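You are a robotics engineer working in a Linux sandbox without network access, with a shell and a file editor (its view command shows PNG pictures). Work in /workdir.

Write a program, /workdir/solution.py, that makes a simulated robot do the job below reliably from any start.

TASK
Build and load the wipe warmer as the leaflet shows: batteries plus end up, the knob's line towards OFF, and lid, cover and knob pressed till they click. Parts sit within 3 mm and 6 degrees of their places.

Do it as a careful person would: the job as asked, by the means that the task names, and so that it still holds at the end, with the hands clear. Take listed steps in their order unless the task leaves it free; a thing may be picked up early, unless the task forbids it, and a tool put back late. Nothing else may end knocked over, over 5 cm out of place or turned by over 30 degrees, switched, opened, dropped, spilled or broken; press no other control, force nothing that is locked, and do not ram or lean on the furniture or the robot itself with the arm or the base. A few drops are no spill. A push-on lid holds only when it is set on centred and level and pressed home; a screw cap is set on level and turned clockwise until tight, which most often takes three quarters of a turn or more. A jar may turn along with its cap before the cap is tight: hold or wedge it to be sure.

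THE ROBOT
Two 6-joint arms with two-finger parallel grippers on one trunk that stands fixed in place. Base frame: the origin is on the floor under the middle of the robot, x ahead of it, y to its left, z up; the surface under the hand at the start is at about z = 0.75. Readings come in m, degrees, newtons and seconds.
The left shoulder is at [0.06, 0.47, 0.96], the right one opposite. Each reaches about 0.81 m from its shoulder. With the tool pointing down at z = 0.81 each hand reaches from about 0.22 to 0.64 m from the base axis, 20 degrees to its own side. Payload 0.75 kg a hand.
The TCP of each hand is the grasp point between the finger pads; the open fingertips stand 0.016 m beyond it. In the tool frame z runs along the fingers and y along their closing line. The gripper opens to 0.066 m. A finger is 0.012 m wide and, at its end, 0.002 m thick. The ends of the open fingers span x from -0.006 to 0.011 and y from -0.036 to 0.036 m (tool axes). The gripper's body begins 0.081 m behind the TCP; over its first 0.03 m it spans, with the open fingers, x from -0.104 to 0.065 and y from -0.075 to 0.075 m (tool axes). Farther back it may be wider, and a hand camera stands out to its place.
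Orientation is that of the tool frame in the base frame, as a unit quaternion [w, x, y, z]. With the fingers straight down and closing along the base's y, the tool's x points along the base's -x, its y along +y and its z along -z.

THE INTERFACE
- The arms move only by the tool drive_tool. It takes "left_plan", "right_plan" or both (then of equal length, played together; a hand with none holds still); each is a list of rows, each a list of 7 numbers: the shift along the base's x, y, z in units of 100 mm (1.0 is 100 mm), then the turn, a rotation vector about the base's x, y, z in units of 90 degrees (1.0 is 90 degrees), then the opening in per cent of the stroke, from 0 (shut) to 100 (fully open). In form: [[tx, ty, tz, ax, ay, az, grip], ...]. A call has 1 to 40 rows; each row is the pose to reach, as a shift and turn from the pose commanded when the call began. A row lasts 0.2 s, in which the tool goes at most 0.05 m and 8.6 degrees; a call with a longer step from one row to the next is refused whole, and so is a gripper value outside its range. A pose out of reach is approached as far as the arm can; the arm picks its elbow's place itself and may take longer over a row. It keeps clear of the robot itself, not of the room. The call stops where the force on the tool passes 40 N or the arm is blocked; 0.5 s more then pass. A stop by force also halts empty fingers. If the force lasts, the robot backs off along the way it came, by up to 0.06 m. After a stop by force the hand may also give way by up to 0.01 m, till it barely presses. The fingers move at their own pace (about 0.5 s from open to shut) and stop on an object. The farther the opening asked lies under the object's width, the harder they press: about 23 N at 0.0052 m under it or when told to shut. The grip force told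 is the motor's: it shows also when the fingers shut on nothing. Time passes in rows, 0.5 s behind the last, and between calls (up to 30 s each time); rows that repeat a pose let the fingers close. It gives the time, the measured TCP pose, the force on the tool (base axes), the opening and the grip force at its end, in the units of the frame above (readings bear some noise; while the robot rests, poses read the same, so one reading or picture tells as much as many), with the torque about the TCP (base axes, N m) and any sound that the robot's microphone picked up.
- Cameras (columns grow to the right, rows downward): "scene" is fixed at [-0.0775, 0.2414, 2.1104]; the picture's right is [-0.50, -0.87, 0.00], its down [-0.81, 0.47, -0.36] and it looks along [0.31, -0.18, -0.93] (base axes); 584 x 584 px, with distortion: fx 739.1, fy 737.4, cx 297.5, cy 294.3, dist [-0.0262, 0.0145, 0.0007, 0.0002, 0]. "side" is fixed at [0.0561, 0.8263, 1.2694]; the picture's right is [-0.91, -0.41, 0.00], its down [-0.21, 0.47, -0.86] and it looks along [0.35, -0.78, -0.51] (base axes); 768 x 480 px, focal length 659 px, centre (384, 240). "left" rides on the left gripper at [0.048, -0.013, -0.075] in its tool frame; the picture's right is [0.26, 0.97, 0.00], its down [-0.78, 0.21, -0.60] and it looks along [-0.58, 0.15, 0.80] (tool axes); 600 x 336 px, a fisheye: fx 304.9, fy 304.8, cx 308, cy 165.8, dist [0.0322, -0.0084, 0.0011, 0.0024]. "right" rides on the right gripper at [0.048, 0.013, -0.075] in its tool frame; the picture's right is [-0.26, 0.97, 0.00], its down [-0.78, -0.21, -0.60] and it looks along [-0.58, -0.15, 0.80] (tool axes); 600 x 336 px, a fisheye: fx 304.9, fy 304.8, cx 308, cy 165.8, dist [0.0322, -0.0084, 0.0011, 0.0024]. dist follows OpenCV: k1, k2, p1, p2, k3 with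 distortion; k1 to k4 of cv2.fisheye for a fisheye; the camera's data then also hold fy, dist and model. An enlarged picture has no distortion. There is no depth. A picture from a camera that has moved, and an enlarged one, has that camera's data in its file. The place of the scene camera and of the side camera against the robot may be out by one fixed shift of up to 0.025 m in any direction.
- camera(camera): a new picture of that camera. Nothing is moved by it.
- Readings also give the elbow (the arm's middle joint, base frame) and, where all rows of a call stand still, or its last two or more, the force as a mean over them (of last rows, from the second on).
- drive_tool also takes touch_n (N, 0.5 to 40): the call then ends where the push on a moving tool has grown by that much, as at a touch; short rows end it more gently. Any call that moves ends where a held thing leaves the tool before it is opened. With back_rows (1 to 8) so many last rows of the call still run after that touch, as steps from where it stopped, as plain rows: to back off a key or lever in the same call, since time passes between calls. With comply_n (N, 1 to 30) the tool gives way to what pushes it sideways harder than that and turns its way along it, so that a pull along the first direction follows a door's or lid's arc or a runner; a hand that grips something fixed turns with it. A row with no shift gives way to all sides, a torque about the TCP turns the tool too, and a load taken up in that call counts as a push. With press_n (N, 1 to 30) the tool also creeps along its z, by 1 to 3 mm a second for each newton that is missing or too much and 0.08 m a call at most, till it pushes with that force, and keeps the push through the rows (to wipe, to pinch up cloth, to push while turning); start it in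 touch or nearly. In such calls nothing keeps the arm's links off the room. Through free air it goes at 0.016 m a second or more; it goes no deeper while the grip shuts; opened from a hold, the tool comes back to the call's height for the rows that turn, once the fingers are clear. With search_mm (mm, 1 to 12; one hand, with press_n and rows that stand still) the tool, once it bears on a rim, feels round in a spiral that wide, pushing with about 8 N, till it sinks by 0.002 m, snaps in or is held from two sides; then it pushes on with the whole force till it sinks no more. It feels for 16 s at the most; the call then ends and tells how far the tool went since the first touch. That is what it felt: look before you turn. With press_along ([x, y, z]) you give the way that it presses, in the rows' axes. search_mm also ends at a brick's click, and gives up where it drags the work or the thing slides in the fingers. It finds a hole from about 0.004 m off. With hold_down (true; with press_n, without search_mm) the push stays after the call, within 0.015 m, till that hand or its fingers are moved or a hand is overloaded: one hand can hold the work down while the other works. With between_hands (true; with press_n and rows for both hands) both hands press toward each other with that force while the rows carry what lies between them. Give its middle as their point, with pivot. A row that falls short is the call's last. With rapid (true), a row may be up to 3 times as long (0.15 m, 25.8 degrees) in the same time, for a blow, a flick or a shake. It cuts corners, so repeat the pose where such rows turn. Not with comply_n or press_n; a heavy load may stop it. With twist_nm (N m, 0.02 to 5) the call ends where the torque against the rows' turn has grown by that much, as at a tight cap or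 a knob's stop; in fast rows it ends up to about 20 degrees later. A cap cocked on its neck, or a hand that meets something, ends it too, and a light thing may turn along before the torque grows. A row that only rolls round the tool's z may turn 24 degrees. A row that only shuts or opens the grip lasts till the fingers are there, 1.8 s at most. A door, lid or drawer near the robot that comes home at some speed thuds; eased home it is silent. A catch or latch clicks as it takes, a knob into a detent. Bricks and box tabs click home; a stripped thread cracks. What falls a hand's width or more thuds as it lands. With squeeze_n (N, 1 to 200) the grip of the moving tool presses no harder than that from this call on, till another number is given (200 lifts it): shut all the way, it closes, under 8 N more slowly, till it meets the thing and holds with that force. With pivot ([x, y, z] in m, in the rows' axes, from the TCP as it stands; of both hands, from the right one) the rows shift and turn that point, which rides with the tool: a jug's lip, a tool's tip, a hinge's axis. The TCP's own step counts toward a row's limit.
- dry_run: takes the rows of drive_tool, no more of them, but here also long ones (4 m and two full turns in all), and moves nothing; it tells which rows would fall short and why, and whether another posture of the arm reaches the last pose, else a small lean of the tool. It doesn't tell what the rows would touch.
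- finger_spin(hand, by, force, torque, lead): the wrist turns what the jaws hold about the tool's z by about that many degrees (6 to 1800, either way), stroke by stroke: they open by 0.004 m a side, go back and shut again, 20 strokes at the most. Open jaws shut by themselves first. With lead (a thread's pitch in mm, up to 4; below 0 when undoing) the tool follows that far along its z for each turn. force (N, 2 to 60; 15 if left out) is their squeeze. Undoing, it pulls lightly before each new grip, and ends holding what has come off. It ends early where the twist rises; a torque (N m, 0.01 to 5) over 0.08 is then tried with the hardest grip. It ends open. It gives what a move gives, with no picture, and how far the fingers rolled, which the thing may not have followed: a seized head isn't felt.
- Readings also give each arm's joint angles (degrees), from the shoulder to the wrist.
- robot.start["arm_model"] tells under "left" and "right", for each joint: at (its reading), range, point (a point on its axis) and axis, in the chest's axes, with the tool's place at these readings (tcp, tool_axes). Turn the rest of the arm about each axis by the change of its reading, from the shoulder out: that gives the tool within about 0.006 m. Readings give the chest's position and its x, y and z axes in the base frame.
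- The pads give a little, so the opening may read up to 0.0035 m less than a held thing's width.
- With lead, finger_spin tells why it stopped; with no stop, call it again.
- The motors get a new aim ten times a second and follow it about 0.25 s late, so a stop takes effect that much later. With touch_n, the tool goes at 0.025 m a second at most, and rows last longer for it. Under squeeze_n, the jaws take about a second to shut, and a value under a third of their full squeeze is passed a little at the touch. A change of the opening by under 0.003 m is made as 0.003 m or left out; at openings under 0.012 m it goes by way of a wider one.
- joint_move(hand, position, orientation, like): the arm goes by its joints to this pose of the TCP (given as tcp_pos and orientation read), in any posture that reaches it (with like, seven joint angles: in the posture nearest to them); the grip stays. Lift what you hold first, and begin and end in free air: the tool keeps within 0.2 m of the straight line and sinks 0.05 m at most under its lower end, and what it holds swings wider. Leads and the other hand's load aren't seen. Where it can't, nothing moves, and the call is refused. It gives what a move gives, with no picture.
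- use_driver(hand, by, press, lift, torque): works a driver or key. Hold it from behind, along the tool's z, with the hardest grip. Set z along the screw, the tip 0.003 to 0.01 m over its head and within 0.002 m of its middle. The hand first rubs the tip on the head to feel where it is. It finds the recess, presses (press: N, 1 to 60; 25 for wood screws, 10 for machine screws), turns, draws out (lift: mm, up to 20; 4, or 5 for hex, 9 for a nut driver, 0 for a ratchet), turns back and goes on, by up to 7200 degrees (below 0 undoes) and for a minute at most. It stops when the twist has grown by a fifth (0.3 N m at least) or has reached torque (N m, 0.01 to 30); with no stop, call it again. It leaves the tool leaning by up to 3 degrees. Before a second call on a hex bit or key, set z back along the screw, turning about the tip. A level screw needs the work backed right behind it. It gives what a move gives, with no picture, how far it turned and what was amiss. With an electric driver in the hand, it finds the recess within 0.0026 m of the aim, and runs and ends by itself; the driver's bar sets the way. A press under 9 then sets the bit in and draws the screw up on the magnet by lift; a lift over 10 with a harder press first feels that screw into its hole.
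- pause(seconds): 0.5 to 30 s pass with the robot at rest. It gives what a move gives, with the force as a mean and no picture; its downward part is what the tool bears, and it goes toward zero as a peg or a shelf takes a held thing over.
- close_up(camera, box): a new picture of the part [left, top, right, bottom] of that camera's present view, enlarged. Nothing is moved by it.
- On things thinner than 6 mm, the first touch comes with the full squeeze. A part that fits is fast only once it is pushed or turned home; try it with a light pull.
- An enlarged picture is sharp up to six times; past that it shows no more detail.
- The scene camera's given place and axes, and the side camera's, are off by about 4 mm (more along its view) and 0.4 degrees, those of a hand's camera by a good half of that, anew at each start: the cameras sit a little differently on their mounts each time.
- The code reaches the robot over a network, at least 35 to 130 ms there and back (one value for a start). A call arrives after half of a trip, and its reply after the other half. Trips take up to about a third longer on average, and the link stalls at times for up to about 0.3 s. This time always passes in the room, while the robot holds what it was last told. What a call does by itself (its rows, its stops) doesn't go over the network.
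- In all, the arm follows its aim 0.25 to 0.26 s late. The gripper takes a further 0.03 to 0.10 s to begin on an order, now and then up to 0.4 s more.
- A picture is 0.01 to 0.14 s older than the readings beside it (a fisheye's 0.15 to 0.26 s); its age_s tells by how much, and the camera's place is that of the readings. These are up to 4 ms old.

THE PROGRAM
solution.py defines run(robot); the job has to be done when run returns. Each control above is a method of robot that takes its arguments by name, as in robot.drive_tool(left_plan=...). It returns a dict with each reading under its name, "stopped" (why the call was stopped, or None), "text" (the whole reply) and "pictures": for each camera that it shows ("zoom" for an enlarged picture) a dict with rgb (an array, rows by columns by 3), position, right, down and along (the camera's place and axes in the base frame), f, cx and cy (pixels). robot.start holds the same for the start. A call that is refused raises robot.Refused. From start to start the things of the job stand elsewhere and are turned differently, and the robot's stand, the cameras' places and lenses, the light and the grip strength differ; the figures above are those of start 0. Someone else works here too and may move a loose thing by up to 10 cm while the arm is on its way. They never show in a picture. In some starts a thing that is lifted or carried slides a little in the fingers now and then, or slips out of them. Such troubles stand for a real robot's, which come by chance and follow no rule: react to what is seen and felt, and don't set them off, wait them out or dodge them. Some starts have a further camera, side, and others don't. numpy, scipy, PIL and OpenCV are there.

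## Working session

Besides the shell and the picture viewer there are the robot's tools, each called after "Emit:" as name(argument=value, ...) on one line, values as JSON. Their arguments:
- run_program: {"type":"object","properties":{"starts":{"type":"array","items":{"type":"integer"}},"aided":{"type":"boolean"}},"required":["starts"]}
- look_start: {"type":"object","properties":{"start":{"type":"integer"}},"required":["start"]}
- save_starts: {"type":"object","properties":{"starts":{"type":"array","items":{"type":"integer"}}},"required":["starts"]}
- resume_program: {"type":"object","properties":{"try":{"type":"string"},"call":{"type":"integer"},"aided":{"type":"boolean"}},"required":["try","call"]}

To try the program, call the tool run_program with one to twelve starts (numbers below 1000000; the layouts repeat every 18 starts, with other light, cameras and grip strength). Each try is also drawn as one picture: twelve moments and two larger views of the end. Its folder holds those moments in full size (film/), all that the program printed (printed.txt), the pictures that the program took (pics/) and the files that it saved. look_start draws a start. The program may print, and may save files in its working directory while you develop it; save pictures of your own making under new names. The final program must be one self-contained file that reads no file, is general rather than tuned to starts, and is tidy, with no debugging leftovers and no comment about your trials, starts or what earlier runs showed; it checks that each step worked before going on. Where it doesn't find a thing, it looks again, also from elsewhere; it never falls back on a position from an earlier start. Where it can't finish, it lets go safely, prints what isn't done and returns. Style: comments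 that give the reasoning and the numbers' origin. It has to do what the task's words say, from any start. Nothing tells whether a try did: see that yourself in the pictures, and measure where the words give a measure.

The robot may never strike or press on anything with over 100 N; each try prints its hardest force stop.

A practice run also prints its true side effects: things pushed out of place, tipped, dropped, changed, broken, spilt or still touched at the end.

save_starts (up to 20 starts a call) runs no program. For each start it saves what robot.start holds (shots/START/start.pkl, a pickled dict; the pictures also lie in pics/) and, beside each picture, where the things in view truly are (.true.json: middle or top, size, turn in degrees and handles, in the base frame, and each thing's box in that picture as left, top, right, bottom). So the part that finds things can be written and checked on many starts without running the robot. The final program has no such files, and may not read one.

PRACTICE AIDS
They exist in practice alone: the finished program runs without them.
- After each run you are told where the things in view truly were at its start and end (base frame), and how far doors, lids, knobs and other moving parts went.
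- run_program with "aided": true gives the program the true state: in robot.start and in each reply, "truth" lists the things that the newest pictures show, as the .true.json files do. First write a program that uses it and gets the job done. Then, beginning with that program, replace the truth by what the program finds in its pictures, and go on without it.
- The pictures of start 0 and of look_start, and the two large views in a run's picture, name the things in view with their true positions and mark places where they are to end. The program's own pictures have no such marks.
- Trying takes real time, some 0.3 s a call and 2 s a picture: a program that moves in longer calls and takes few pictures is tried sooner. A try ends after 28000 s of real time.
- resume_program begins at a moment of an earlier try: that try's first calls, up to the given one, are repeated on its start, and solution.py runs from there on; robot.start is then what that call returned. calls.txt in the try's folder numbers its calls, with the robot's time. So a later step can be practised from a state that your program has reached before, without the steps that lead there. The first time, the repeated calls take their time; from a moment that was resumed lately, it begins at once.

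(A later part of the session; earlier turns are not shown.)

```bash
cd /workdir && cat src/a_base.py src/b_shape.py src/c_parts.py
```

```text
import copy
from dataclasses import dataclass, replace
from itertools import product

import cv2
import numpy as np
from scipy.optimize import least_squares
from scipy.sparse import coo_matrix
from scipy.sparse.csgraph import dijkstra
from scipy.spatial import ConvexHull, cKDTree
from scipy.spatial.transform import Rotation

# ----------------------------------------------------------------------------
# Poses. Lengths are in mm, angles in degrees, poses are 4 x 4 matrices.
# ----------------------------------------------------------------------------

RAD = np.pi / 180
UP = np.array([0.0, 0.0, 1.0])


def shift(x=0.0, y=0.0, z=0.0):
    pose = np.eye(4)
    pose[:3, 3] = x, y, z
    return pose


def turn(x=0.0, y=0.0, z=0.0):
    """The turn by this rotation vector."""
    pose = np.eye(4)
    pose[:3, :3] = cv2.Rodrigues(np.array([x, y, z], float) * RAD)[0]
    return pose


def flat(x, y, z, yaw):
    """The pose of a thing that stands level."""
    return shift(x, y, z) @ turn(z=yaw)


def levelled(pose, z):
    return flat(*pose[:2, 3], z, yaw_of(pose))


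def inv(pose):
    out = np.eye(4)
    out[:3, :3] = pose[:3, :3].T
    out[:3, 3] = -out[:3, :3] @ pose[:3, 3]
    return out


def apply(pose, points):
    return np.asarray(points, float) @ pose[:3, :3].T + pose[:3, 3]


def moved(pose, step):
    """The pose after a shift (step[:3]) and a turn about its own origin (step[3:])."""
    out = turn(*step[3:]) @ pose
    out[:3, 3] = pose[:3, 3] + step[:3]
    return out


def between(start, end):
    """The step for which moved(start, step) is end."""
    spin = Rotation.from_matrix(end[:3, :3] @ start[:3, :3].T).as_rotvec(degrees=True)
    return np.concatenate([end[:3, 3] - start[:3, 3], spin])


def yaw_of(pose):
    return np.arctan2(pose[1, 0], pose[0, 0]) / RAD


def tilt_of(pose):
    return np.arccos(np.clip(pose[2, 2], -1, 1)) / RAD


def wrap(angle, period=360.0):
    return (angle + period / 2) % period - period / 2


def norm(vectors):
    return np.linalg.norm(vectors, axis=-1)


def unit(vectors):
    return vectors / np.maximum(norm(vectors), 1e-9)[..., None]


def spread(sigma, frame, pose):
    """A pose's errors as columns, where they are independent shifts and turns of another frame."""
    axes = frame[:3, :3]
    swing = np.cross(axes.T, pose[:3, 3] - frame[:3, 3]).T * RAD
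    return np.block([[axes, swing], [np.zeros((3, 3)), axes]]) * np.asarray(sigma, float)


class Trouble(Exception):
    """A step did not go as it should."""


# ----------------------------------------------------------------------------
# Shapes: the edges that a camera can see, and the blocks that hide them.
# ----------------------------------------------------------------------------

def outline(sx, sy, radius, step):
    """Points and outward normals round a rectangle with rounded corners."""
    points, normals = [], []
    corners = np.array([[1, 1], [-1, 1], [-1, -1], [1, -1]]) * [sx / 2 - radius, sy / 2 - radius]
    for k in range(4):
        out = np.array([np.cos(k * np.pi / 2), np.sin(k * np.pi / 2)])
        side = corners[k] - corners[k - 1]
        count = int(round(norm(side) / step))
        for i in range(count):
            points.append(corners[k - 1] + side * (i + 0.5) / count + radius * out)
            normals.append(out)
        count = int(round(radius * np.pi / 2 / step))
        for i in range(count):
            angle = (k + (i + 0.5) / count) * np.pi / 2
            normals.append(np.array([np.cos(angle), np.sin(angle)]))
            points.append(corners[k] + radius * normals[-1])
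    return np.array(points), np.array(normals)


class Shape:
    """A rigid thing, with its origin under the middle of its foot."""

    def __init__(self, size, step=2.5):
        self.size = np.array(size, float)
        self.middle = self.size * UP / 2
        self.step = step
        # An edge sample: point, tangent, normal of its side face, bevel,
        # +1 / -1 / 0 for a top edge / foot edge / mark, and weight.
        self.edges = np.zeros((0, 12))
        self.posts = []
        self.blocks = np.zeros((0, 2, 3))
        self.colour, self.spots = None, np.zeros((0, 3))

    def paint(self, colour, z, places):
        """Spots on the top that show the thing's colour."""
        self.colour, self.spots = colour, np.array([(x, y, z) for x, y in places], float)

    def ring(self, sx, sy, radius, z, at=(0, 0), bevel=0.0, up=1, inner=False, weight=1.0, keep=None):
        """A level edge round a rounded rectangle (or a circle)."""
        points, normals = outline(sx, sy, radius, self.step)
        rows = np.zeros((len(points), 12))
        rows[:, :2] = points + at
        rows[:, 2] = z
        rows[:, 3], rows[:, 4] = -normals[:, 1], normals[:, 0]
        rows[:, 6:8] = -normals if inner else normals
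        rows[:, 9:] = bevel, up, weight
        if keep is not None:
            rows = rows[keep(rows[:, 0], rows[:, 1])]
        self.edges = np.vstack([self.edges, rows])

    def line(self, start, end, weight=1.0):
        start, end = np.array(start, float), np.array(end, float)
        count = max(1, int(round(norm(end - start) / self.step)))
        rows = np.zeros((count, 12))
        rows[:, :3] = start + np.outer((np.arange(count) + 0.5) / count, end - start)
        rows[:, 3:6] = unit(end - start)
        rows[:, 11] = weight
        self.edges = np.vstack([self.edges, rows])

    def corners(self, sx, sy, radius, z0, z1, at=(0, 0), weight=1.0):
        """Upright rounded corners; where they show as outline depends on the camera's place."""
        centres = {(at[0] + i * (sx / 2 - radius), at[1] + j * (sy / 2 - radius))
                   for i in (-1, 1) for j in (-1, 1)}
        self.posts += [(x, y, radius, z0, z1, weight) for x, y in sorted(centres)]

    def block(self, sx, sy, radius, z0, z1, at=(0, 0)):
        """Solid matter; rounded corners are filled with a few crossed boxes."""
        for angle in (20, 45, 70) if radius > 2 else (45,):
            hx = sx / 2 - radius * (1 - np.cos(angle * RAD))
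            hy = sy / 2 - radius * (1 - np.sin(angle * RAD))
            box = [[at[0] - hx, at[1] - hy, z0], [at[0] + hx, at[1] + hy, z1]]
            self.blocks = np.concatenate([self.blocks, [box]])

    def walls(self, sx, sy, radius, thick, z0, z1, at=(0, 0)):
        """Four walls round a hollow."""
        cut = 2 * min(radius, thick) * 0.7
        for side in (-1, 1):
            self.block(thick, sy - cut, 0, z0, z1, (at[0] + side * (sx - thick) / 2, at[1]))
            self.block(sx - cut, thick, 0, z0, z1, (at[0], at[1] + side * (sy - thick) / 2))

    def add(self, other, offset, weight=1.0):
        """Take in another shape, set at this offset."""
        edges = other.edges.copy()
        edges[:, :3] += offset
        edges[:, 11] *= weight
        self.edges = np.vstack([self.edges, edges])
        self.blocks = np.concatenate([self.blocks, other.blocks + offset])
        dx, dy, dz = offset
        self.posts += [(x + dx, y + dy, radius, z0 + dz, z1 + dz, share * weight)
                       for x, y, radius, z0, z1, share in other.posts]

    def hides(self, points, eye, grow):
        """Which points the blocks, grown by so many mm, hide from the eye (all in own axes)."""
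        ray = eye - points
        ray[np.abs(ray) < 1e-6] = 1e-6
        low = (self.blocks[None, :, 0] - grow - points[:, None]) / ray[:, None]
        high = (self.blocks[None, :, 1] + grow - points[:, None]) / ray[:, None]
        enter, leave = np.minimum(low, high).max(2), np.maximum(low, high).min(2)
        return ((enter < leave) & (leave > 0) & (enter < 1)).any(1)

    def distance(self, points):
        """How far points (in own axes) are from the blocks and the room under them."""
        under, over = self.blocks[:, 0] - points[..., None, :], points[..., None, :] - self.blocks[:, 1]
        under[..., 2] = 0
        return norm(np.maximum(np.maximum(under, over), 0)).min(-1)

    def seen_from(self, eye):
        """Points, tangents and weights of the edges that show from there (in own axes)."""
        point, tangent, side = self.edges[:, :3], self.edges[:, 3:6], self.edges[:, 6:9]
        bevel, up, weight = self.edges[:, 9:].T
        top = np.outer(up, UP)
        sight = eye - point
        side_shows, top_shows = (side * sight).sum(1) > 0, (top * sight).sum(1) > 0
        bevel_shows = ((side + top) * sight).sum(1) > 0
        # A bevel has two edges. As an outline the outer one counts; between
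        # two faces that both show, its middle stands for both, with less weight.
        crease = side_shows & top_shows
        share = np.where(crease, 0.5, np.where(top_shows, bevel_shows, ~bevel_shows))
        exact = point - bevel[:, None] * (share[:, None] * top + (1 - share[:, None]) * side)
        parts = [(point, exact, tangent, np.where(crease & (bevel > 0.4), 0.4, 1.0) * weight)]
        for x, y, radius, z0, z1, post_weight in self.posts:
            towards = eye[:2] - (x, y)
            half = np.arccos(min(1.0, radius / max(norm(towards), 1e-6)))
            heights = np.arange(z0 + self.step / 2, z1, self.step)
            for angle in np.arctan2(towards[1], towards[0]) + np.array([-half, half]):
                post = np.outer(heights, UP) + (x + radius * np.cos(angle), y + radius * np.sin(angle), 0)
                parts.append((post, post, np.tile(UP, (len(post), 1)), np.full(len(post), post_weight)))
        point, exact, tangent, weight = (np.concatenate(column) for column in zip(*parts))
        shows = ~self.hides(point, eye, -0.15)
        return exact[shows], tangent[shows], weight[shows]


# ----------------------------------------------------------------------------
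# The kit. Its sizes were measured in close pictures, to about 0.3 mm.
# ----------------------------------------------------------------------------

CAVITY_X = -38.0     # middle of the housing's cavity; the control block lies towards +x
CONTROL_X = 75.0
WELL_X = 35.1        # the tub's two wells lie this far either side of its middle
RIM_Z = 64.0
SHAFT_Y = -35.8
TRAY_FLOOR = 4.0


def housing_shape():
    shape = Shape((226, 116, 76))
    cavity, bay, shaft = (CAVITY_X, 0), (CONTROL_X, 20), (CONTROL_X, SHAFT_Y)
    shape.ring(150, 116, 9, RIM_Z, cavity, keep=lambda x, y: x < 35)
    shape.ring(76, 116, 0, RIM_Z, (CONTROL_X, 0), keep=lambda x, y: x > 38)
    shape.ring(133, 99, 0, 62.8, cavity, inner=True)
    shape.ring(136.2, 102.2, 0, RIM_Z, cavity, up=0, weight=0.5)
    shape.ring(226, 116, 8, 0, up=-1, bevel=0.5, weight=0.3)
    shape.corners(150, 116, 9, 5, 63, cavity, weight=0.6)
    shape.ring(36, 66.6, 3, 70, bay, bevel=0.7, weight=0.7)
    shape.ring(29.7, 60.8, 0, 70, bay, bevel=0.7, inner=True, weight=0.7)
    shape.ring(36, 66.6, 3, RIM_Z, bay, up=-1, weight=0.5)
    for y in (5, 35):
        shape.ring(27, 27, 13.5, RIM_Z, (CONTROL_X, y), inner=True)
    shape.ring(8, 8, 4, 76, shaft, bevel=0.8)
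    shape.corners(8, 8, 4, 65, 75, shaft)
    shape.walls(150, 116, 9, 8.3, 0, 62.7, cavity)
    shape.walls(150, 116, 9, 6.7, 0, RIM_Z, cavity)
    shape.block(226, 116, 9, 0, 8)
    shape.block(76, 116, 0, 0, RIM_Z, (CONTROL_X, 0))
    shape.walls(35.8, 66.4, 3, 2.8, 60, 70, bay)
    shape.block(7.6, 7.6, 3.8, 60, 76, shaft)
    shape.paint("white", RIM_Z, [(x, y) for x in (45, 105) for y in (-52, 0, 52)])
    return shape


def heater_shape():
    shape = Shape((131, 97, 26))
    shape.ring(131, 97, 4, 4, bevel=0.6)
    shape.ring(5, 60, 0, 26, bevel=1)
    shape.ring(5, 60, 0, 4, up=-1, weight=0.3)
    shape.corners(5, 60, 1, 4, 25)
    shape.block(131, 97, 4, 0, 4)
    shape.block(4.9, 59.9, 1, 0, 26)
    shape.paint("metal", 4, [(x, y) for x in (-50, -25, 25, 50) for y in (-35, 0, 35)])
    return shape


def tub_shape():
    shape = Shape((131, 97, 44))
    for well in ((-WELL_X, 0), (WELL_X, 0)):
        shape.ring(60.8, 97, 3, 44, well, keep=lambda x, y: abs(x) > 6)
        shape.ring(55, 91.3, 1, 42.8, well, inner=True)
        shape.ring(57.4, 93.7, 1, 44, well, up=0, weight=0.5)
        shape.ring(60.8, 97, 3, 0, well, bevel=0.5, up=-1, weight=0.5)
        shape.corners(60.8, 97, 3, 1, 43, well)
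        shape.walls(60.8, 97, 3, 2.8, 0, 42.7, well)
        shape.block(60.8, 97, 3, 0, 3, well)
    shape.block(12, 94, 0, 30, 44)
    shape.paint("purple", 44, [(x, y) for x in (-35, 0, 35) for y in (-30, 0, 30)])
    return shape


def stack_shape():
    shape = Shape((53, 89, 30))
    shape.ring(53, 89, 4, 30)
    shape.ring(53, 89, 4, 0, up=-1, weight=0.5)
    shape.corners(53, 89, 4, 1, 29)
    shape.block(52.9, 88.9, 4, 0, 30)
    # A press plate has the same outline; half of the spots lie where that has its hole.
    shape.paint("white", 30, [(k * x, k * y) for k in (1, 3.5) for x in (-4, 4) for y in (-10, 0, 10)])
    return shape


def plate_shape():
    shape = Shape((53, 89, 15), step=2)
    shape.ring(53, 89, 0, 3, bevel=0.3)
    shape.ring(22, 44, 5, 15, bevel=0.7)
    shape.ring(16, 38, 2.5, 15, bevel=0.7, inner=True)
    shape.ring(22, 44, 5, 3, up=-1, weight=0.3)
    shape.block(53, 89, 0, 0, 3)
    shape.walls(21.9, 43.9, 5, 2.9, 0, 15)
    shape.paint("metal", 3, [(x, y) for x in (-19, 19) for y in (-36, -12, 12, 36)])
    return shape


def lid_shape():
    shape = Shape((146, 112, 32))
    shape.ring(146, 112, 8, 10, bevel=0.7)
    shape.ring(146, 112, 8, 6, bevel=0.7, up=-1)
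    for x in (-35, 35):
        shape.ring(22, 48, 10, 11.5, (x, 0), up=0)
    shape.ring(12, 60, 2, 32, bevel=2, weight=0.5)
    shape.block(146, 112, 8, 6, 10)
    shape.block(11.9, 59.9, 2, 10, 32)
    shape.paint("purple", 10, [(x, y) for x in (-60, -16, 16, 60) for y in (-44, 0, 44)])
    return shape


def battery_shape():
    shape = Shape((26, 26, 50), step=1.5)
    shape.ring(26, 26, 13, 47.4, bevel=0.4)
    shape.ring(26, 26, 13, 33.8, up=0)        # the green band marks the plus end
    shape.ring(26, 26, 13, 0, up=-1, bevel=0.4)
    shape.ring(7, 7, 3.5, 50, bevel=0.5)
    shape.corners(26, 26, 13, 1, 47)
    shape.block(25.8, 25.8, 12.9, 0, 47.4)
    shape.paint("green", 42, outline(16, 16, 8, 6)[0])
    return shape


def cover_shape():
    shape = Shape((43, 74, 20), step=2)
    shape.ring(43, 74, 3, 20, bevel=1)
    shape.ring(43, 74, 3, 0, up=-1, bevel=0.3, weight=0.5)
    shape.corners(43, 74, 3, 1, 19)
    shape.block(42.9, 73.9, 3, 0, 20)
    shape.paint("purple", 20, [(x, y) for x in (-14, 0, 14) for y in (-28, -10, 10, 28)])
    return shape


def knob_shape():
    shape = Shape((28, 28, 18), step=1.2)
    shape.ring(26.1, 26.1, 13.05, 17.2)
    shape.ring(28.6, 28.6, 14.3, 0, up=-1, weight=0.5)
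    shape.corners(27.1, 27.1, 13.55, 2, 15, weight=0.5)
    for x in (-1.5, 1.5):                     # the white line points along the knob's -y
        shape.line((x, -1.7, 17.3), (x, -13.2, 17.3), weight=2)
    shape.line((-1.2, -1.7, 17.3), (1.2, -1.7, 17.3), weight=2)
    shape.block(25.9, 25.9, 12.95, 0, 17.2)
    shape.paint("dark", 17.2, [(-8, -3), (8, -3), (-6, 6), (6, 6), (0, 4), (0, 9)])
    return shape


def tray_shape():
    shape = Shape((270, 300, 14), step=5)
    shape.ring(270, 300, 14, 13)
    shape.walls(269.9, 299.9, 14, 6, 0, 13)
    shape.block(268, 298, 14, 0, TRAY_FLOOR - 2)
    shape.paint("tray", 13, outline(262, 292, 14, 40)[0])
    return shape


def leaflet_shape():
    """A page that leans back by 30 degrees, towards +y; the origin is on its lower edge."""
    shape = Shape((420, 306, 265), step=8)
    corners = [(-210, 0, 1), (210, 0, 1), (210, 153, 265), (-210, 153, 265)]
    for k in range(4):
        shape.line(corners[k - 1], corners[k])
    for y in np.arange(5, 150, 10.0):
        shape.block(420, 10, 0, 0, (y - 5) * 265 / 153 + 0.5, (0, y))
    shape.paint("white", 7, [(x, 4) for x in range(-200, 201, 40)])
    return shape


def table_shape():
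    shape = Shape((3000, 3000, 0))
    shape.block(3000, 3000, 0, -30, -2)       # a little low, so that it hides no foot edge
    return shape


@dataclass(eq=False)
class Kind:
    name: str
    shape: Shape
    symmetry: float = 360.0    # it looks the same after this turn
    grips: tuple = ()          # (direction in its own frame, width) along which the fingers may close
    tips: float = 0.0          # height of the fingertips over its foot
    mouth: float = 0.0         # height of its foot over its seat where it meets its hole
    drop: float = 0.0          # height of its foot over its seat where the fingers have to let go
    clicks: bool = False
    toppled: tuple = ()        # how else it may lie after a fall, and still be picked up


def round_grips(width):
    return tuple((direction, width) for direction in range(0, 180, 30))


TABLE = Kind("table", table_shape())
HOUSING = Kind("housing", housing_shape())
TRAY = Kind("tray", tray_shape(), 180)
LEAFLET = Kind("leaflet", leaflet_shape())
HEATER = Kind("heater plate", heater_shape(), 180, ((0, 5),), tips=13, mouth=56)
TUB = Kind("twin tub", tub_shape(), 180, ((0, 15.2),), tips=31, mouth=52)
# No finger fits beside a stack or a battery in its well, so these slide the last bit.
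STACK = Kind("wipe stack", stack_shape(), 180, ((0, 53),), tips=21, mouth=40, drop=30)
PLATE = Kind("press plate", plate_shape(), 180, ((0, 22), (90, 44)), tips=8, mouth=10)
LID = Kind("lid", lid_shape(), 180, ((0, 12),), tips=18, mouth=6, clicks=True)
BATTERY = Kind("battery", battery_shape(), 30, round_grips(26), tips=37, mouth=42, drop=9,
               toppled=(shift(y=25, z=13) @ turn(x=90),))
COVER = Kind("battery cover", cover_shape(), 180, ((0, 43),), tips=10, mouth=6, clicks=True)
KNOB = Kind("knob", knob_shape(), 360, round_grips(27), tips=8, mouth=12, clicks=True)

# The leaflet's steps in their order, each with its seat in the housing. OFF is
# printed on the housing's -y side, so the knob sits with the housing's own yaw.
STEPS = (
    (HEATER, shift(CAVITY_X, 0, 8)),
    (TUB, shift(CAVITY_X, 0, 12)),
    (STACK, shift(CAVITY_X - WELL_X, 0, 15.5)),
    (STACK, shift(CAVITY_X + WELL_X, 0, 15.5)),
    (PLATE, shift(CAVITY_X - WELL_X, 0, 45.5)),
    (PLATE, shift(CAVITY_X + WELL_X, 0, 45.5)),
    (LID, shift(CAVITY_X, 0, 58)),
    (BATTERY, shift(CONTROL_X, 5, 28)),
    (BATTERY, shift(CONTROL_X, 35, 28)),
    (COVER, shift(CONTROL_X, 20, RIM_Z)),
    (KNOB, shift(CONTROL_X, SHAFT_Y, RIM_Z)),
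)
```

```bash
cd /workdir && cat src/d_vision.py src/e_search.py src/g_kin.py src/h_hand.py
```

```text
# ----------------------------------------------------------------------------
# Pictures, and fitting a shape's edges to them.
# ----------------------------------------------------------------------------

def camera_pose(picture):
    pose = np.eye(4)
    axes = np.array([picture["right"], picture["down"], picture["along"]], float).T
    pose[:3, :3] = Rotation.from_matrix(axes).as_matrix()
    pose[:3, 3] = np.asarray(picture["position"], float) * 1000
    return pose


class View:
    """An enlarged picture (so without distortion) and where its camera stands."""

    def __init__(self, picture, pose):
        self.rgb = np.ascontiguousarray(picture["rgb"])
        self.f = float(picture["f"])
        self.centre = np.array([picture["cx"], picture["cy"]], float) - 0.5
        self.pose = pose
        self.size = np.array(self.rgb.shape[1::-1])
        self.free = np.full(self.rgb.shape[:2], 255, np.uint8)    # 0 where the fingers are
        self.smooth = cv2.GaussianBlur(self.rgb.astype(np.float32), (0, 0), 0.9)
        self.gx = cv2.Scharr(self.smooth, cv2.CV_32F, 1, 0, scale=1 / 32)
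        self.gy = cv2.Scharr(self.smooth, cv2.CV_32F, 0, 1, scale=1 / 32)
        self.grain = float(np.median(norm(self.gx[::4, ::4])))

    def project(self, points):
        """Pixels and depths of points given in the base frame."""
        local = apply(inv(self.pose), points)
        depth = np.maximum(local[..., 2], 1e-3)
        return self.centre + self.f * local[..., :2] / depth[..., None], depth

    def shows(self, pixels, margin=3):
        inside = ((pixels > margin) & (pixels < self.size - 1 - margin)).all(-1)
        spot = np.where(inside[..., None], pixels, 0).round().astype(int)
        return inside & (self.free[spot[..., 1], spot[..., 0]] > 0)

    def hidden(self, points, others, grow=1.2):
        """Which points lie behind the other things, given as (shape, pose)."""
        gone = np.zeros(len(points), bool)
        for shape, pose in others:
            back = inv(pose)
            gone |= shape.hides(apply(back, points), apply(back, self.pose[:3, 3]), grow)
        return gone


def sample(image, pixels):
    """Bilinear values of an image at an array of pixels."""
    grid = pixels.reshape(len(pixels), -1, 2).astype(np.float32)
    values = cv2.remap(image, grid, None, cv2.INTER_LINEAR, borderMode=cv2.BORDER_CONSTANT)
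    return values.reshape(pixels.shape[:-1] + image.shape[2:])


class Edges:
    """The edge samples of a shape that a view should show at some pose."""

    def __init__(self, view, shape, pose, others=()):
        own, tangent, weight = shape.seen_from(apply(inv(pose), view.pose[:3, 3]))
        points = apply(pose, own)
        pixel, depth = view.project(points)
        along = view.project(apply(pose, own + tangent))[0] - pixel
        keep = (depth > 15) & view.shows(pixel)
        keep[keep] = ~view.hidden(points[keep], others)
        # Samples closer than some 4 pixels see the same grain, so they share their weight.
        weight = weight * np.minimum(1, norm(along) * shape.step / 4)
        self.own, self.pixel, self.weight = own[keep], pixel[keep], weight[keep]
        self.along = unit(along[keep])
        self.across = self.along[:, ::-1] * (-1, 1)

    def strength(self, view, reach):
        """How strong a parallel edge is at each whole pixel within reach, across each sample."""
        across = np.arange(-reach, reach + 1)[None, :, None, None] * self.across[:, None, None]
        along = np.array([-2.0, 0.0, 2.0])[None, None, :, None] * self.along[:, None, None]
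        spots = self.pixel[:, None, None] + across + along
        gx, gy = sample(view.gx, spots).mean(2), sample(view.gy, spots).mean(2)
        nx, ny = self.across[:, 0, None, None], self.across[:, 1, None, None]
        strength = norm(gx * nx + gy * ny) - 1.5 * norm(gy * nx - gx * ny)
        return strength * view.shows(spots[:, :, 1], 1)

    def candidates(self, view, reach, count=4):
        """Offsets (pixels) and merits (0 to 1) of the strongest edges near each sample."""
        strength = self.strength(view, reach + 1)
        before, here, after = strength[:, :-2], strength[:, 1:-1], strength[:, 2:]
        floor = 0.4 + 0.8 * view.grain
        peak = np.where((here > before) & (here >= after) & (here > floor), here - floor, 0)
        fine = 0.5 * (before - after) / np.minimum(before - 2 * here + after, -1e-6)
        best = np.argsort(-peak, axis=1)[:, :count]
        peak = np.take_along_axis(peak, best, 1)
        offset = best - reach + np.clip(np.take_along_axis(fine, best, 1), -0.5, 0.5)
        merit = peak / (peak + floor) * np.sqrt(peak / np.maximum(peak[:, :1], 1e-6))
        return offset, merit


class Fit:
    """A pose, the share of its edges that were found, and its information matrix."""

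    def __init__(self, pose, score=0.0, support=0.0, information=None):
        self.pose, self.score, self.support = pose, score, support
        self.information = np.zeros((6, 6)) if information is None else information

    @property
    def merit(self):
        return self.support * self.score


def fit_edges(view, shape, guess, errors, others=(), reaches=(10, 5, 3), start=None):
    """Pull a shape's edges onto the picture's.

    errors tells how far the pose may lie from the guess (see spread). Each
    sample is drawn to the nearby edges by a bell curve that narrows from
    round to round, so stray edges lose their pull.
    """
    prior = np.linalg.inv(errors @ errors.T)
    pose = guess if start is None else start
    axes = view.pose[:3, :3]
    for reach in reaches:
        edges = Edges(view, shape, pose, others)
        if len(edges.own) < 8:
            return Fit(pose)
        offset, merit = edges.candidates(view, reach)
        for width in np.geomspace(0.6 * reach, max(0.9, 0.25 * reach), 5):
            points = apply(pose, edges.own)
            pixel, depth = view.project(points)
            miss = offset - ((pixel - edges.pixel) * edges.across).sum(1)[:, None]
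            pull = merit * np.exp(-0.5 * (miss / width) ** 2)
            total = pull.sum(1)
            miss = (pull * miss).sum(1) / np.maximum(total, 1e-9)
            weight = edges.weight * total / (total + 0.25) / (1.5 * width) ** 2
            lean = ((pixel - view.centre) * edges.across).sum(1)
            slope = np.column_stack([edges.across * view.f, -lean]) / depth[:, None] @ axes.T
            jacobian = np.hstack([slope, np.cross(points - pose[:3, 3], slope) * RAD])
            information = jacobian.T @ (weight[:, None] * jacobian)
            wanted = jacobian.T @ (weight * miss) + prior @ between(pose, guess)
            pose = moved(pose, np.linalg.solve(information + prior, wanted))
    support = float((edges.weight * np.minimum(1, total / 0.4)).sum())
    return Fit(pose, support / edges.weight.sum(), support, information)


def best_fit(view, shape, guess, errors, others=(), tries=8, reaches=(20, 10, 5, 3)):
    """The best of several fits from starts scattered round the guess; a clear one ends the search."""
    scatter = np.random.default_rng(0).normal(size=(tries, 6))
    best, best_merit = Fit(guess), -np.inf
    for k in range(tries):
        start = moved(guess, errors @ scatter[k] * (k > 0))
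        if k % 4 == 3:
            start = moved(best.pose, errors @ scatter[k] / 3)
        fit = fit_edges(view, shape, guess, errors, others, reaches, start)
        strain = norm(np.linalg.solve(errors, between(guess, fit.pose)))
        merit = fit.merit - 0.3 * strain ** 2
        if merit > best_merit:
            best, best_merit = fit, merit
        if best.score > 0.88:
            break
    return best


# ----------------------------------------------------------------------------
# Searching a picture for things whose places are not known.
# ----------------------------------------------------------------------------

# Middle and half width of each colour in ln(red / green), ln(blue / green) and
# brightness. They are about twice as wide as the light makes them vary.
COLOURS = {"white": ((0.0, 0.04, 220), (0.14, 0.2, 90)),
           "metal": ((-0.03, 0.08, 175), (0.11, 0.18, 100)),
           "purple": ((0.1, 0.6, 140), (0.2, 0.24, 120)),
           "green": ((-0.75, -0.45, 130), (0.35, 0.25, 100)),
           "dark": ((-0.02, 0.11, 75), (0.09, 0.12, 45)),
           "tray": ((-0.24, -0.02, 75), (0.13, 0.22, 70))}


def likeness(rgb, colour):
    """1 for pixels that have the colour, falling to 0 at twice its width."""
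    red, green, blue = np.moveaxis(np.log(rgb + 8), -1, 0)
    features = red - green, blue - green, rgb.max(-1)
    away = [np.abs(feature - middle) / half for feature, middle, half in zip(features, *COLOURS[colour])]
    return np.clip(2 - np.max(away, axis=0), 0, 1)


def edge_maps(view, pixels):
    """For eight directions across an edge, whether there is one within so many pixels."""
    floor, maps = 0.8 + view.grain, []
    for angle in np.arange(8) * np.pi / 8:
        nx, ny = np.float32(np.cos(angle)), np.float32(np.sin(angle))
        strength = norm(view.gx * nx + view.gy * ny) - 1.5 * norm(view.gy * nx - view.gx * ny)
        strength = np.maximum(strength - floor, 0)
        maps.append(widen(strength / (strength + 2 * floor), pixels))
    return maps


def widen(image, pixels):
    size = 2 * int(pixels / 2 + 0.5) + 1
    return cv2.GaussianBlur(cv2.dilate(image, np.ones((size, size), np.uint8)), (0, 0), max(0.5, pixels / 2))


def scan(view, shape, places, turns, step):
    """Rough merits of the shape at each turn and place; edges are tried only where the colour suits."""
    middle = places.mean(0)
    pixels = step * view.f / view.project(middle)[1]
    colours, edges = widen(likeness(view.smooth, shape.colour), pixels / 2), edge_maps(view, pixels / 2)
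    local = apply(inv(view.pose), places).astype(np.float32)

    def read(image, chosen, offsets):
        points = local[chosen, None] + (offsets @ view.pose[:3, :3]).astype(np.float32)
        return sample(image, np.float32(view.centre) + np.float32(view.f) * points[..., :2] / points[..., 2:])

    merits = np.zeros((len(turns), len(places)))
    for merit, pose in zip(merits, turns):
        colour = read(colours, slice(None), apply(pose, shape.spots)).mean(1)
        chosen = np.flatnonzero(colour > 0.55)
        if len(chosen) == 0:
            continue
        own, tangent, weight = shape.seen_from(apply(inv(pose), view.pose[:3, 3] - middle))
        some = np.unique(np.linspace(0, len(own) - 1, 80).astype(int))
        offsets, weight = apply(pose, own[some]), weight[some] / weight[some].sum()
        along = (view.project(middle + offsets + apply(pose, tangent[some]))[0]
                 - view.project(middle + offsets)[0])
        direction = np.round(np.arctan2(along[:, 0], -along[:, 1]) / (np.pi / 8)).astype(int) % 8
        for k in np.unique(direction):
            merit[chosen] += read(edges[k], chosen, offsets[direction == k]) @ weight[direction == k]
        merit *= colour
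    return merits


def search(view, kind, middle, half, others=(), count=4, lying=np.eye(4), sigma_z=3.0):
    """Fits for the likeliest places of a thing whose foot is as high as the middle of a window."""
    shape = kind.shape
    radius = norm(shape.size[:2]) / 2
    step = max(3.0, radius / 25)
    places = np.array([(x, y, 0) for x in np.arange(-half[0], half[0] + 1, step)
                       for y in np.arange(-half[1], half[1] + 1, step)]) + middle
    places = places[view.shows(view.project(places)[0])]
    if len(places) == 0:
        return []
    period = kind.symmetry if tilt_of(lying) < 1 else 360
    yaws = np.linspace(0, period, int(period * RAD * radius / step) + 1, endpoint=False)
    turns = [turn(z=yaw) @ lying for yaw in yaws]
    merits = scan(view, shape, places, turns, step)
    fits = []
    for _ in range(8 * count):
        k, i = np.unravel_index(merits.argmax(), merits.shape)
        if merits[k, i] < 0.15 or len(fits) == count:
            break
        alike = np.abs(wrap(yaws - yaws[k], period)) * RAD * radius < 3 * step
        merits[np.ix_(alike | (radius < 25), norm(places - places[i]) < 3 * step)] = 0
        guess = shift(*places[i]) @ turns[k]
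        if view.hidden(apply(guess, shape.spots), others).mean() < 0.5:
            errors = spread((step, step, sigma_z, 0.3, 0.3, 2 * step / radius / RAD), shift(*places[i]), guess)
            fits.append(judged(view, shape, fit_edges(view, shape, guess, errors, others, (6, 3))))
    return fits


def judged(view, shape, fit):
    """The fit, its score lowered as far as the thing's colour is missing."""
    rgb = sample(view.smooth, view.project(apply(fit.pose, shape.spots))[0])
    fit.score *= min(1.0, likeness(rgb, shape.colour).mean() / 0.75)
    return fit


def hunt(view, kind, middle, half, others, heights=(0,)):
    """Like search, for a part that was moved or has fallen, and so may lie askew or on something."""
    fits = []
    for height, lying in product(heights, (np.eye(4),) + kind.toppled):
        for rough in search(view, kind, middle + height * UP, (half, half), others, 3, lying):
            errors = spread((2, 2, 5, 7, 7, 3), shift(*apply(rough.pose, kind.shape.middle)), rough.pose)
            fit = best_fit(view, kind.shape, rough.pose, errors, others, reaches=(8, 5, 3))
            fits.append(judged(view, kind.shape, fit))
    return fits


# ----------------------------------------------------------------------------
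# The arm's kinematics. Joints: base, shoulder, elbow, roll, pitch, spin.
# ----------------------------------------------------------------------------

DOWN = turn(y=180)                 # fingers straight down, closing along the base's y
JOINT_AXES = (2, 1, 1, 2, 1, 2)    # each joint's axis in its own link's frame
# Shoulder to wrist is 606 mm at full stretch. These leave the elbow bent by 30, 20 and 15 degrees.
EASY_STRETCH = 585.0
WORK_STRETCH = 597.0
FREE_STRETCH = 601.0
MOST_SPIN = 162.0                  # the joint ends at 175, and its reading may be 6 out


class Chain:
    """Forward and inverse kinematics, with the link lengths of the robot's arm model."""

    def __init__(self, start, side):
        model = start["arm_model"][side]
        point = np.array(model["point"] + [model["tcp"]]) * 1000
        self.shoulder = np.round(np.array(start["chest position"]) * 1000 + point[1])
        self.upper = norm(point[3] - point[1])
        self.fore = norm(point[5] - point[3])
        self.hand = norm(point[7] - point[5])
        # The upper arm is cranked: its line leans by this much at a reading of 0.
        rise = point[3] - point[1]
        ahead = np.cross(model["axis"][1], UP)
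        self.crank = np.arctan2(rise @ ahead, rise[2]) / RAD - model["at"][1]
        # The left arm reads its base, roll and spin joints the other way round.
        mirror = np.sign(model["axis"][0][2])
        self.signs = np.array([mirror, 1, 1, mirror, 1, mirror])
        elbow = self.upper * np.array([np.sin(self.crank * RAD), 0, np.cos(self.crank * RAD)])
        self.links = [self.shoulder, np.zeros(3), elbow, self.fore * UP, np.zeros(3), np.zeros(3)]

    def frames(self, joints):
        """The frames of the six joints and of the tool."""
        pose, frames = np.eye(4), []
        for link, axis, angle in zip(self.links, JOINT_AXES, joints):
            pose = pose @ shift(*link) @ turn(*np.eye(3)[axis] * angle)
            frames.append(pose)
        return frames + [pose @ shift(z=self.hand)]

    def tool(self, joints):
        return self.frames(joints)[-1]

    def jacobian(self, joints):
        """The tool's shift (mm) and turn (degrees) for a degree of each joint."""
        *frames, tool = self.frames(joints)
        axes = np.array([frame[:3, axis] for frame, axis in zip(frames, JOINT_AXES)])
        levers = tool[:3, 3] - np.array([frame[:3, 3] for frame in frames])
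        return np.hstack([np.cross(axes, levers) * RAD, axes]).T

    def wrist(self, tool):
        """The wrist's place, seen from the shoulder."""
        return tool[..., :3, 3] - self.hand * tool[..., :3, 2] - self.shoulder

    def solve(self, tool):
        """Joint angles for tool poses (elbow up, wrist bent down); stretched if out of reach."""
        wrist = self.wrist(tool)
        cosine = (norm(wrist) ** 2 - self.upper ** 2 - self.fore ** 2) / (2 * self.upper * self.fore)
        bend = np.arccos(np.clip(cosine, -1, 1))
        lean = np.arctan2(norm(wrist[..., :2]), wrist[..., 2]) - np.arctan2(
            self.fore * np.sin(bend), self.upper + self.fore * np.cos(bend))
        out = unit(wrist * (1, 1, 0))
        along = out * np.sin(lean + bend)[..., None] + UP * np.cos(lean + bend)[..., None]
        left = np.cross(UP, out)
        rest = np.stack([np.cross(left, along), left, along], -2) @ tool[..., :3, :3]
        angles = np.stack([np.arctan2(out[..., 1], out[..., 0]), lean, bend,
                           np.arctan2(rest[..., 1, 2], rest[..., 0, 2]),
                           np.arccos(np.clip(rest[..., 2, 2], -1, 1)),
                           np.arctan2(rest[..., 2, 1], -rest[..., 2, 0])], -1)
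        return angles / RAD + (0, -self.crank, self.crank, 0, 0, 0)

    def strain(self, tool):
        """How awkward tool poses are: 0 at ease, 2 or 3 at a limit, infinite beyond it."""
        stretch = norm(self.wrist(tool))
        joints = self.solve(tool)
        shoulder, pitch, spin = joints[..., 1], joints[..., 4], np.abs(joints[..., 5]) / MOST_SPIN
        within = (200 < stretch) & (stretch < WORK_STRETCH) & (20 < pitch) & (pitch < 115) & (shoulder < 66)
        cost = np.exp(np.minimum(stretch - EASY_STRETCH, 20) / 7) / 2 + spin ** 2 + spin ** 16
        return np.where(within & (spin < 1), cost, np.inf)

    def within_reach(self, tool):
        """The pose, drawn in level towards the shoulder as far as need be."""
        wrist = self.wrist(tool)
        excess = norm(wrist[:2]) - np.sqrt(FREE_STRETCH ** 2 - wrist[2] ** 2)
        return shift(*-max(0.0, excess) * unit(wrist[:2])) @ tool


# ----------------------------------------------------------------------------
# The hand, in the tool frame. The fingers were measured in the hand cameras'
# pictures; the rest follows the robot's description.
# ----------------------------------------------------------------------------

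FULL_OPENING = 66.0
TIP = np.array([4.3, 0.0, 16.0])     # midway between the fingertips
TIP_WIDTH = 9.4
FINGER_GAP = 8.0                     # each finger's distance from a thing before it is gripped
PARTING_GAP = 3.5                    # and after it is let go


def finger_points(profile, opening):
    """Points (x, depth behind the inner face, z) on both fingers. The inner faces toe in."""
    x, depth, z = np.array(profile, float).T
    y = opening / 2 + depth + 0.11 * (TIP[2] - z)
    return np.array([np.column_stack([x, side * y, z]) for side in (-1, 1)])


# A finger is a wedge, which stands on a rounded root.
WEDGE = [(-0.4, 0, 16), (9, 0, 16), (-0.4, 2.8, 16), (9, 2.8, 16),
         (-20, 0, -38), (20.3, 0, -38), (-20, 20, -38), (20.3, 20, -38)]
ROOT = [(x, depth, z) for depth in (0, 22)
        for x, z in ((-20, -38), (20.3, -38), (27.5, -46), (29, -51), (10, -70), (-34, -70))]
# The crisp lines of a finger: its end, its two flanks and the window in it.
FINGER_LINES = [((9, 0, 16), (-0.35, 0, 16)), ((-0.35, 0, 16), (-14.75, 0, -24)),
                ((9, 2.83, 16), (16, 14, -19)), ((3.14, 0, -0.9), (6.74, 0, -20.9)),
                ((3.14, 0, -0.9), (-3.86, 0, -20.9))]


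def finger_shape(opening):
    shape = Shape((0, 0, 0), step=1.2)
    for line in FINGER_LINES:
        for start, end in finger_points(line, opening):
            shape.line(start, end)
    return shape


def hand_points(opening):
    """Points on the hand's underside, and the room to be kept round each."""
    wedge = np.array(WEDGE, float)
    rungs = [wedge[:4] + share * (wedge[4:] - wedge[:4]) for share in (0, 0.15, 0.35, 0.6, 1)]
    fingers = finger_points(np.vstack(rungs + [ROOT]), opening).reshape(-1, 3)
    camera = [(x, y, -68) for x in (35, 50, 66) for y in (-30, -15, 0, 15, 30)]
    rail = [(x, y, -81) for x in (-25, 0, 25) for y in (-75, -55, -35, 35, 55, 75)]
    bracket = [(x, y, -94) for x in (-108, -88, -68, -48) for y in (-30, 0, 30)]
    body = np.array(camera + rail + bracket, float)
    return np.vstack([fingers, body]), np.repeat([0.5, 6.0], [len(fingers), len(body)])


def grasp_pose(spot, direction, lean=0.0, cant=0.0):
    """The tool with its tips at a spot, closing along a direction; it leans about that line and cants across."""
    pads = shift(*spot + 3 * UP) @ turn(z=direction - 90) @ DOWN
    return pads @ turn(x=cant) @ turn(y=lean) @ shift(*3 * UP - TIP)


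def room(tools, opening, obstacles):
    """The least spare room of the hand at each tool pose, among (shape, pose) obstacles."""
    points, margins = hand_points(opening)
    spare = np.full(tools.shape[:-2], 50.0)
    for shape, pose in obstacles:
        own = inv(pose) @ tools
        if norm(own[..., :2, 3]).min() < norm(shape.size[:2]) / 2 + 170:
            spots = points @ np.swapaxes(own[..., :3, :3], -1, -2) + own[..., None, :3, 3]
            spare = np.minimum(spare, (shape.distance(spots) - margins).min(-1))
    return spare
```

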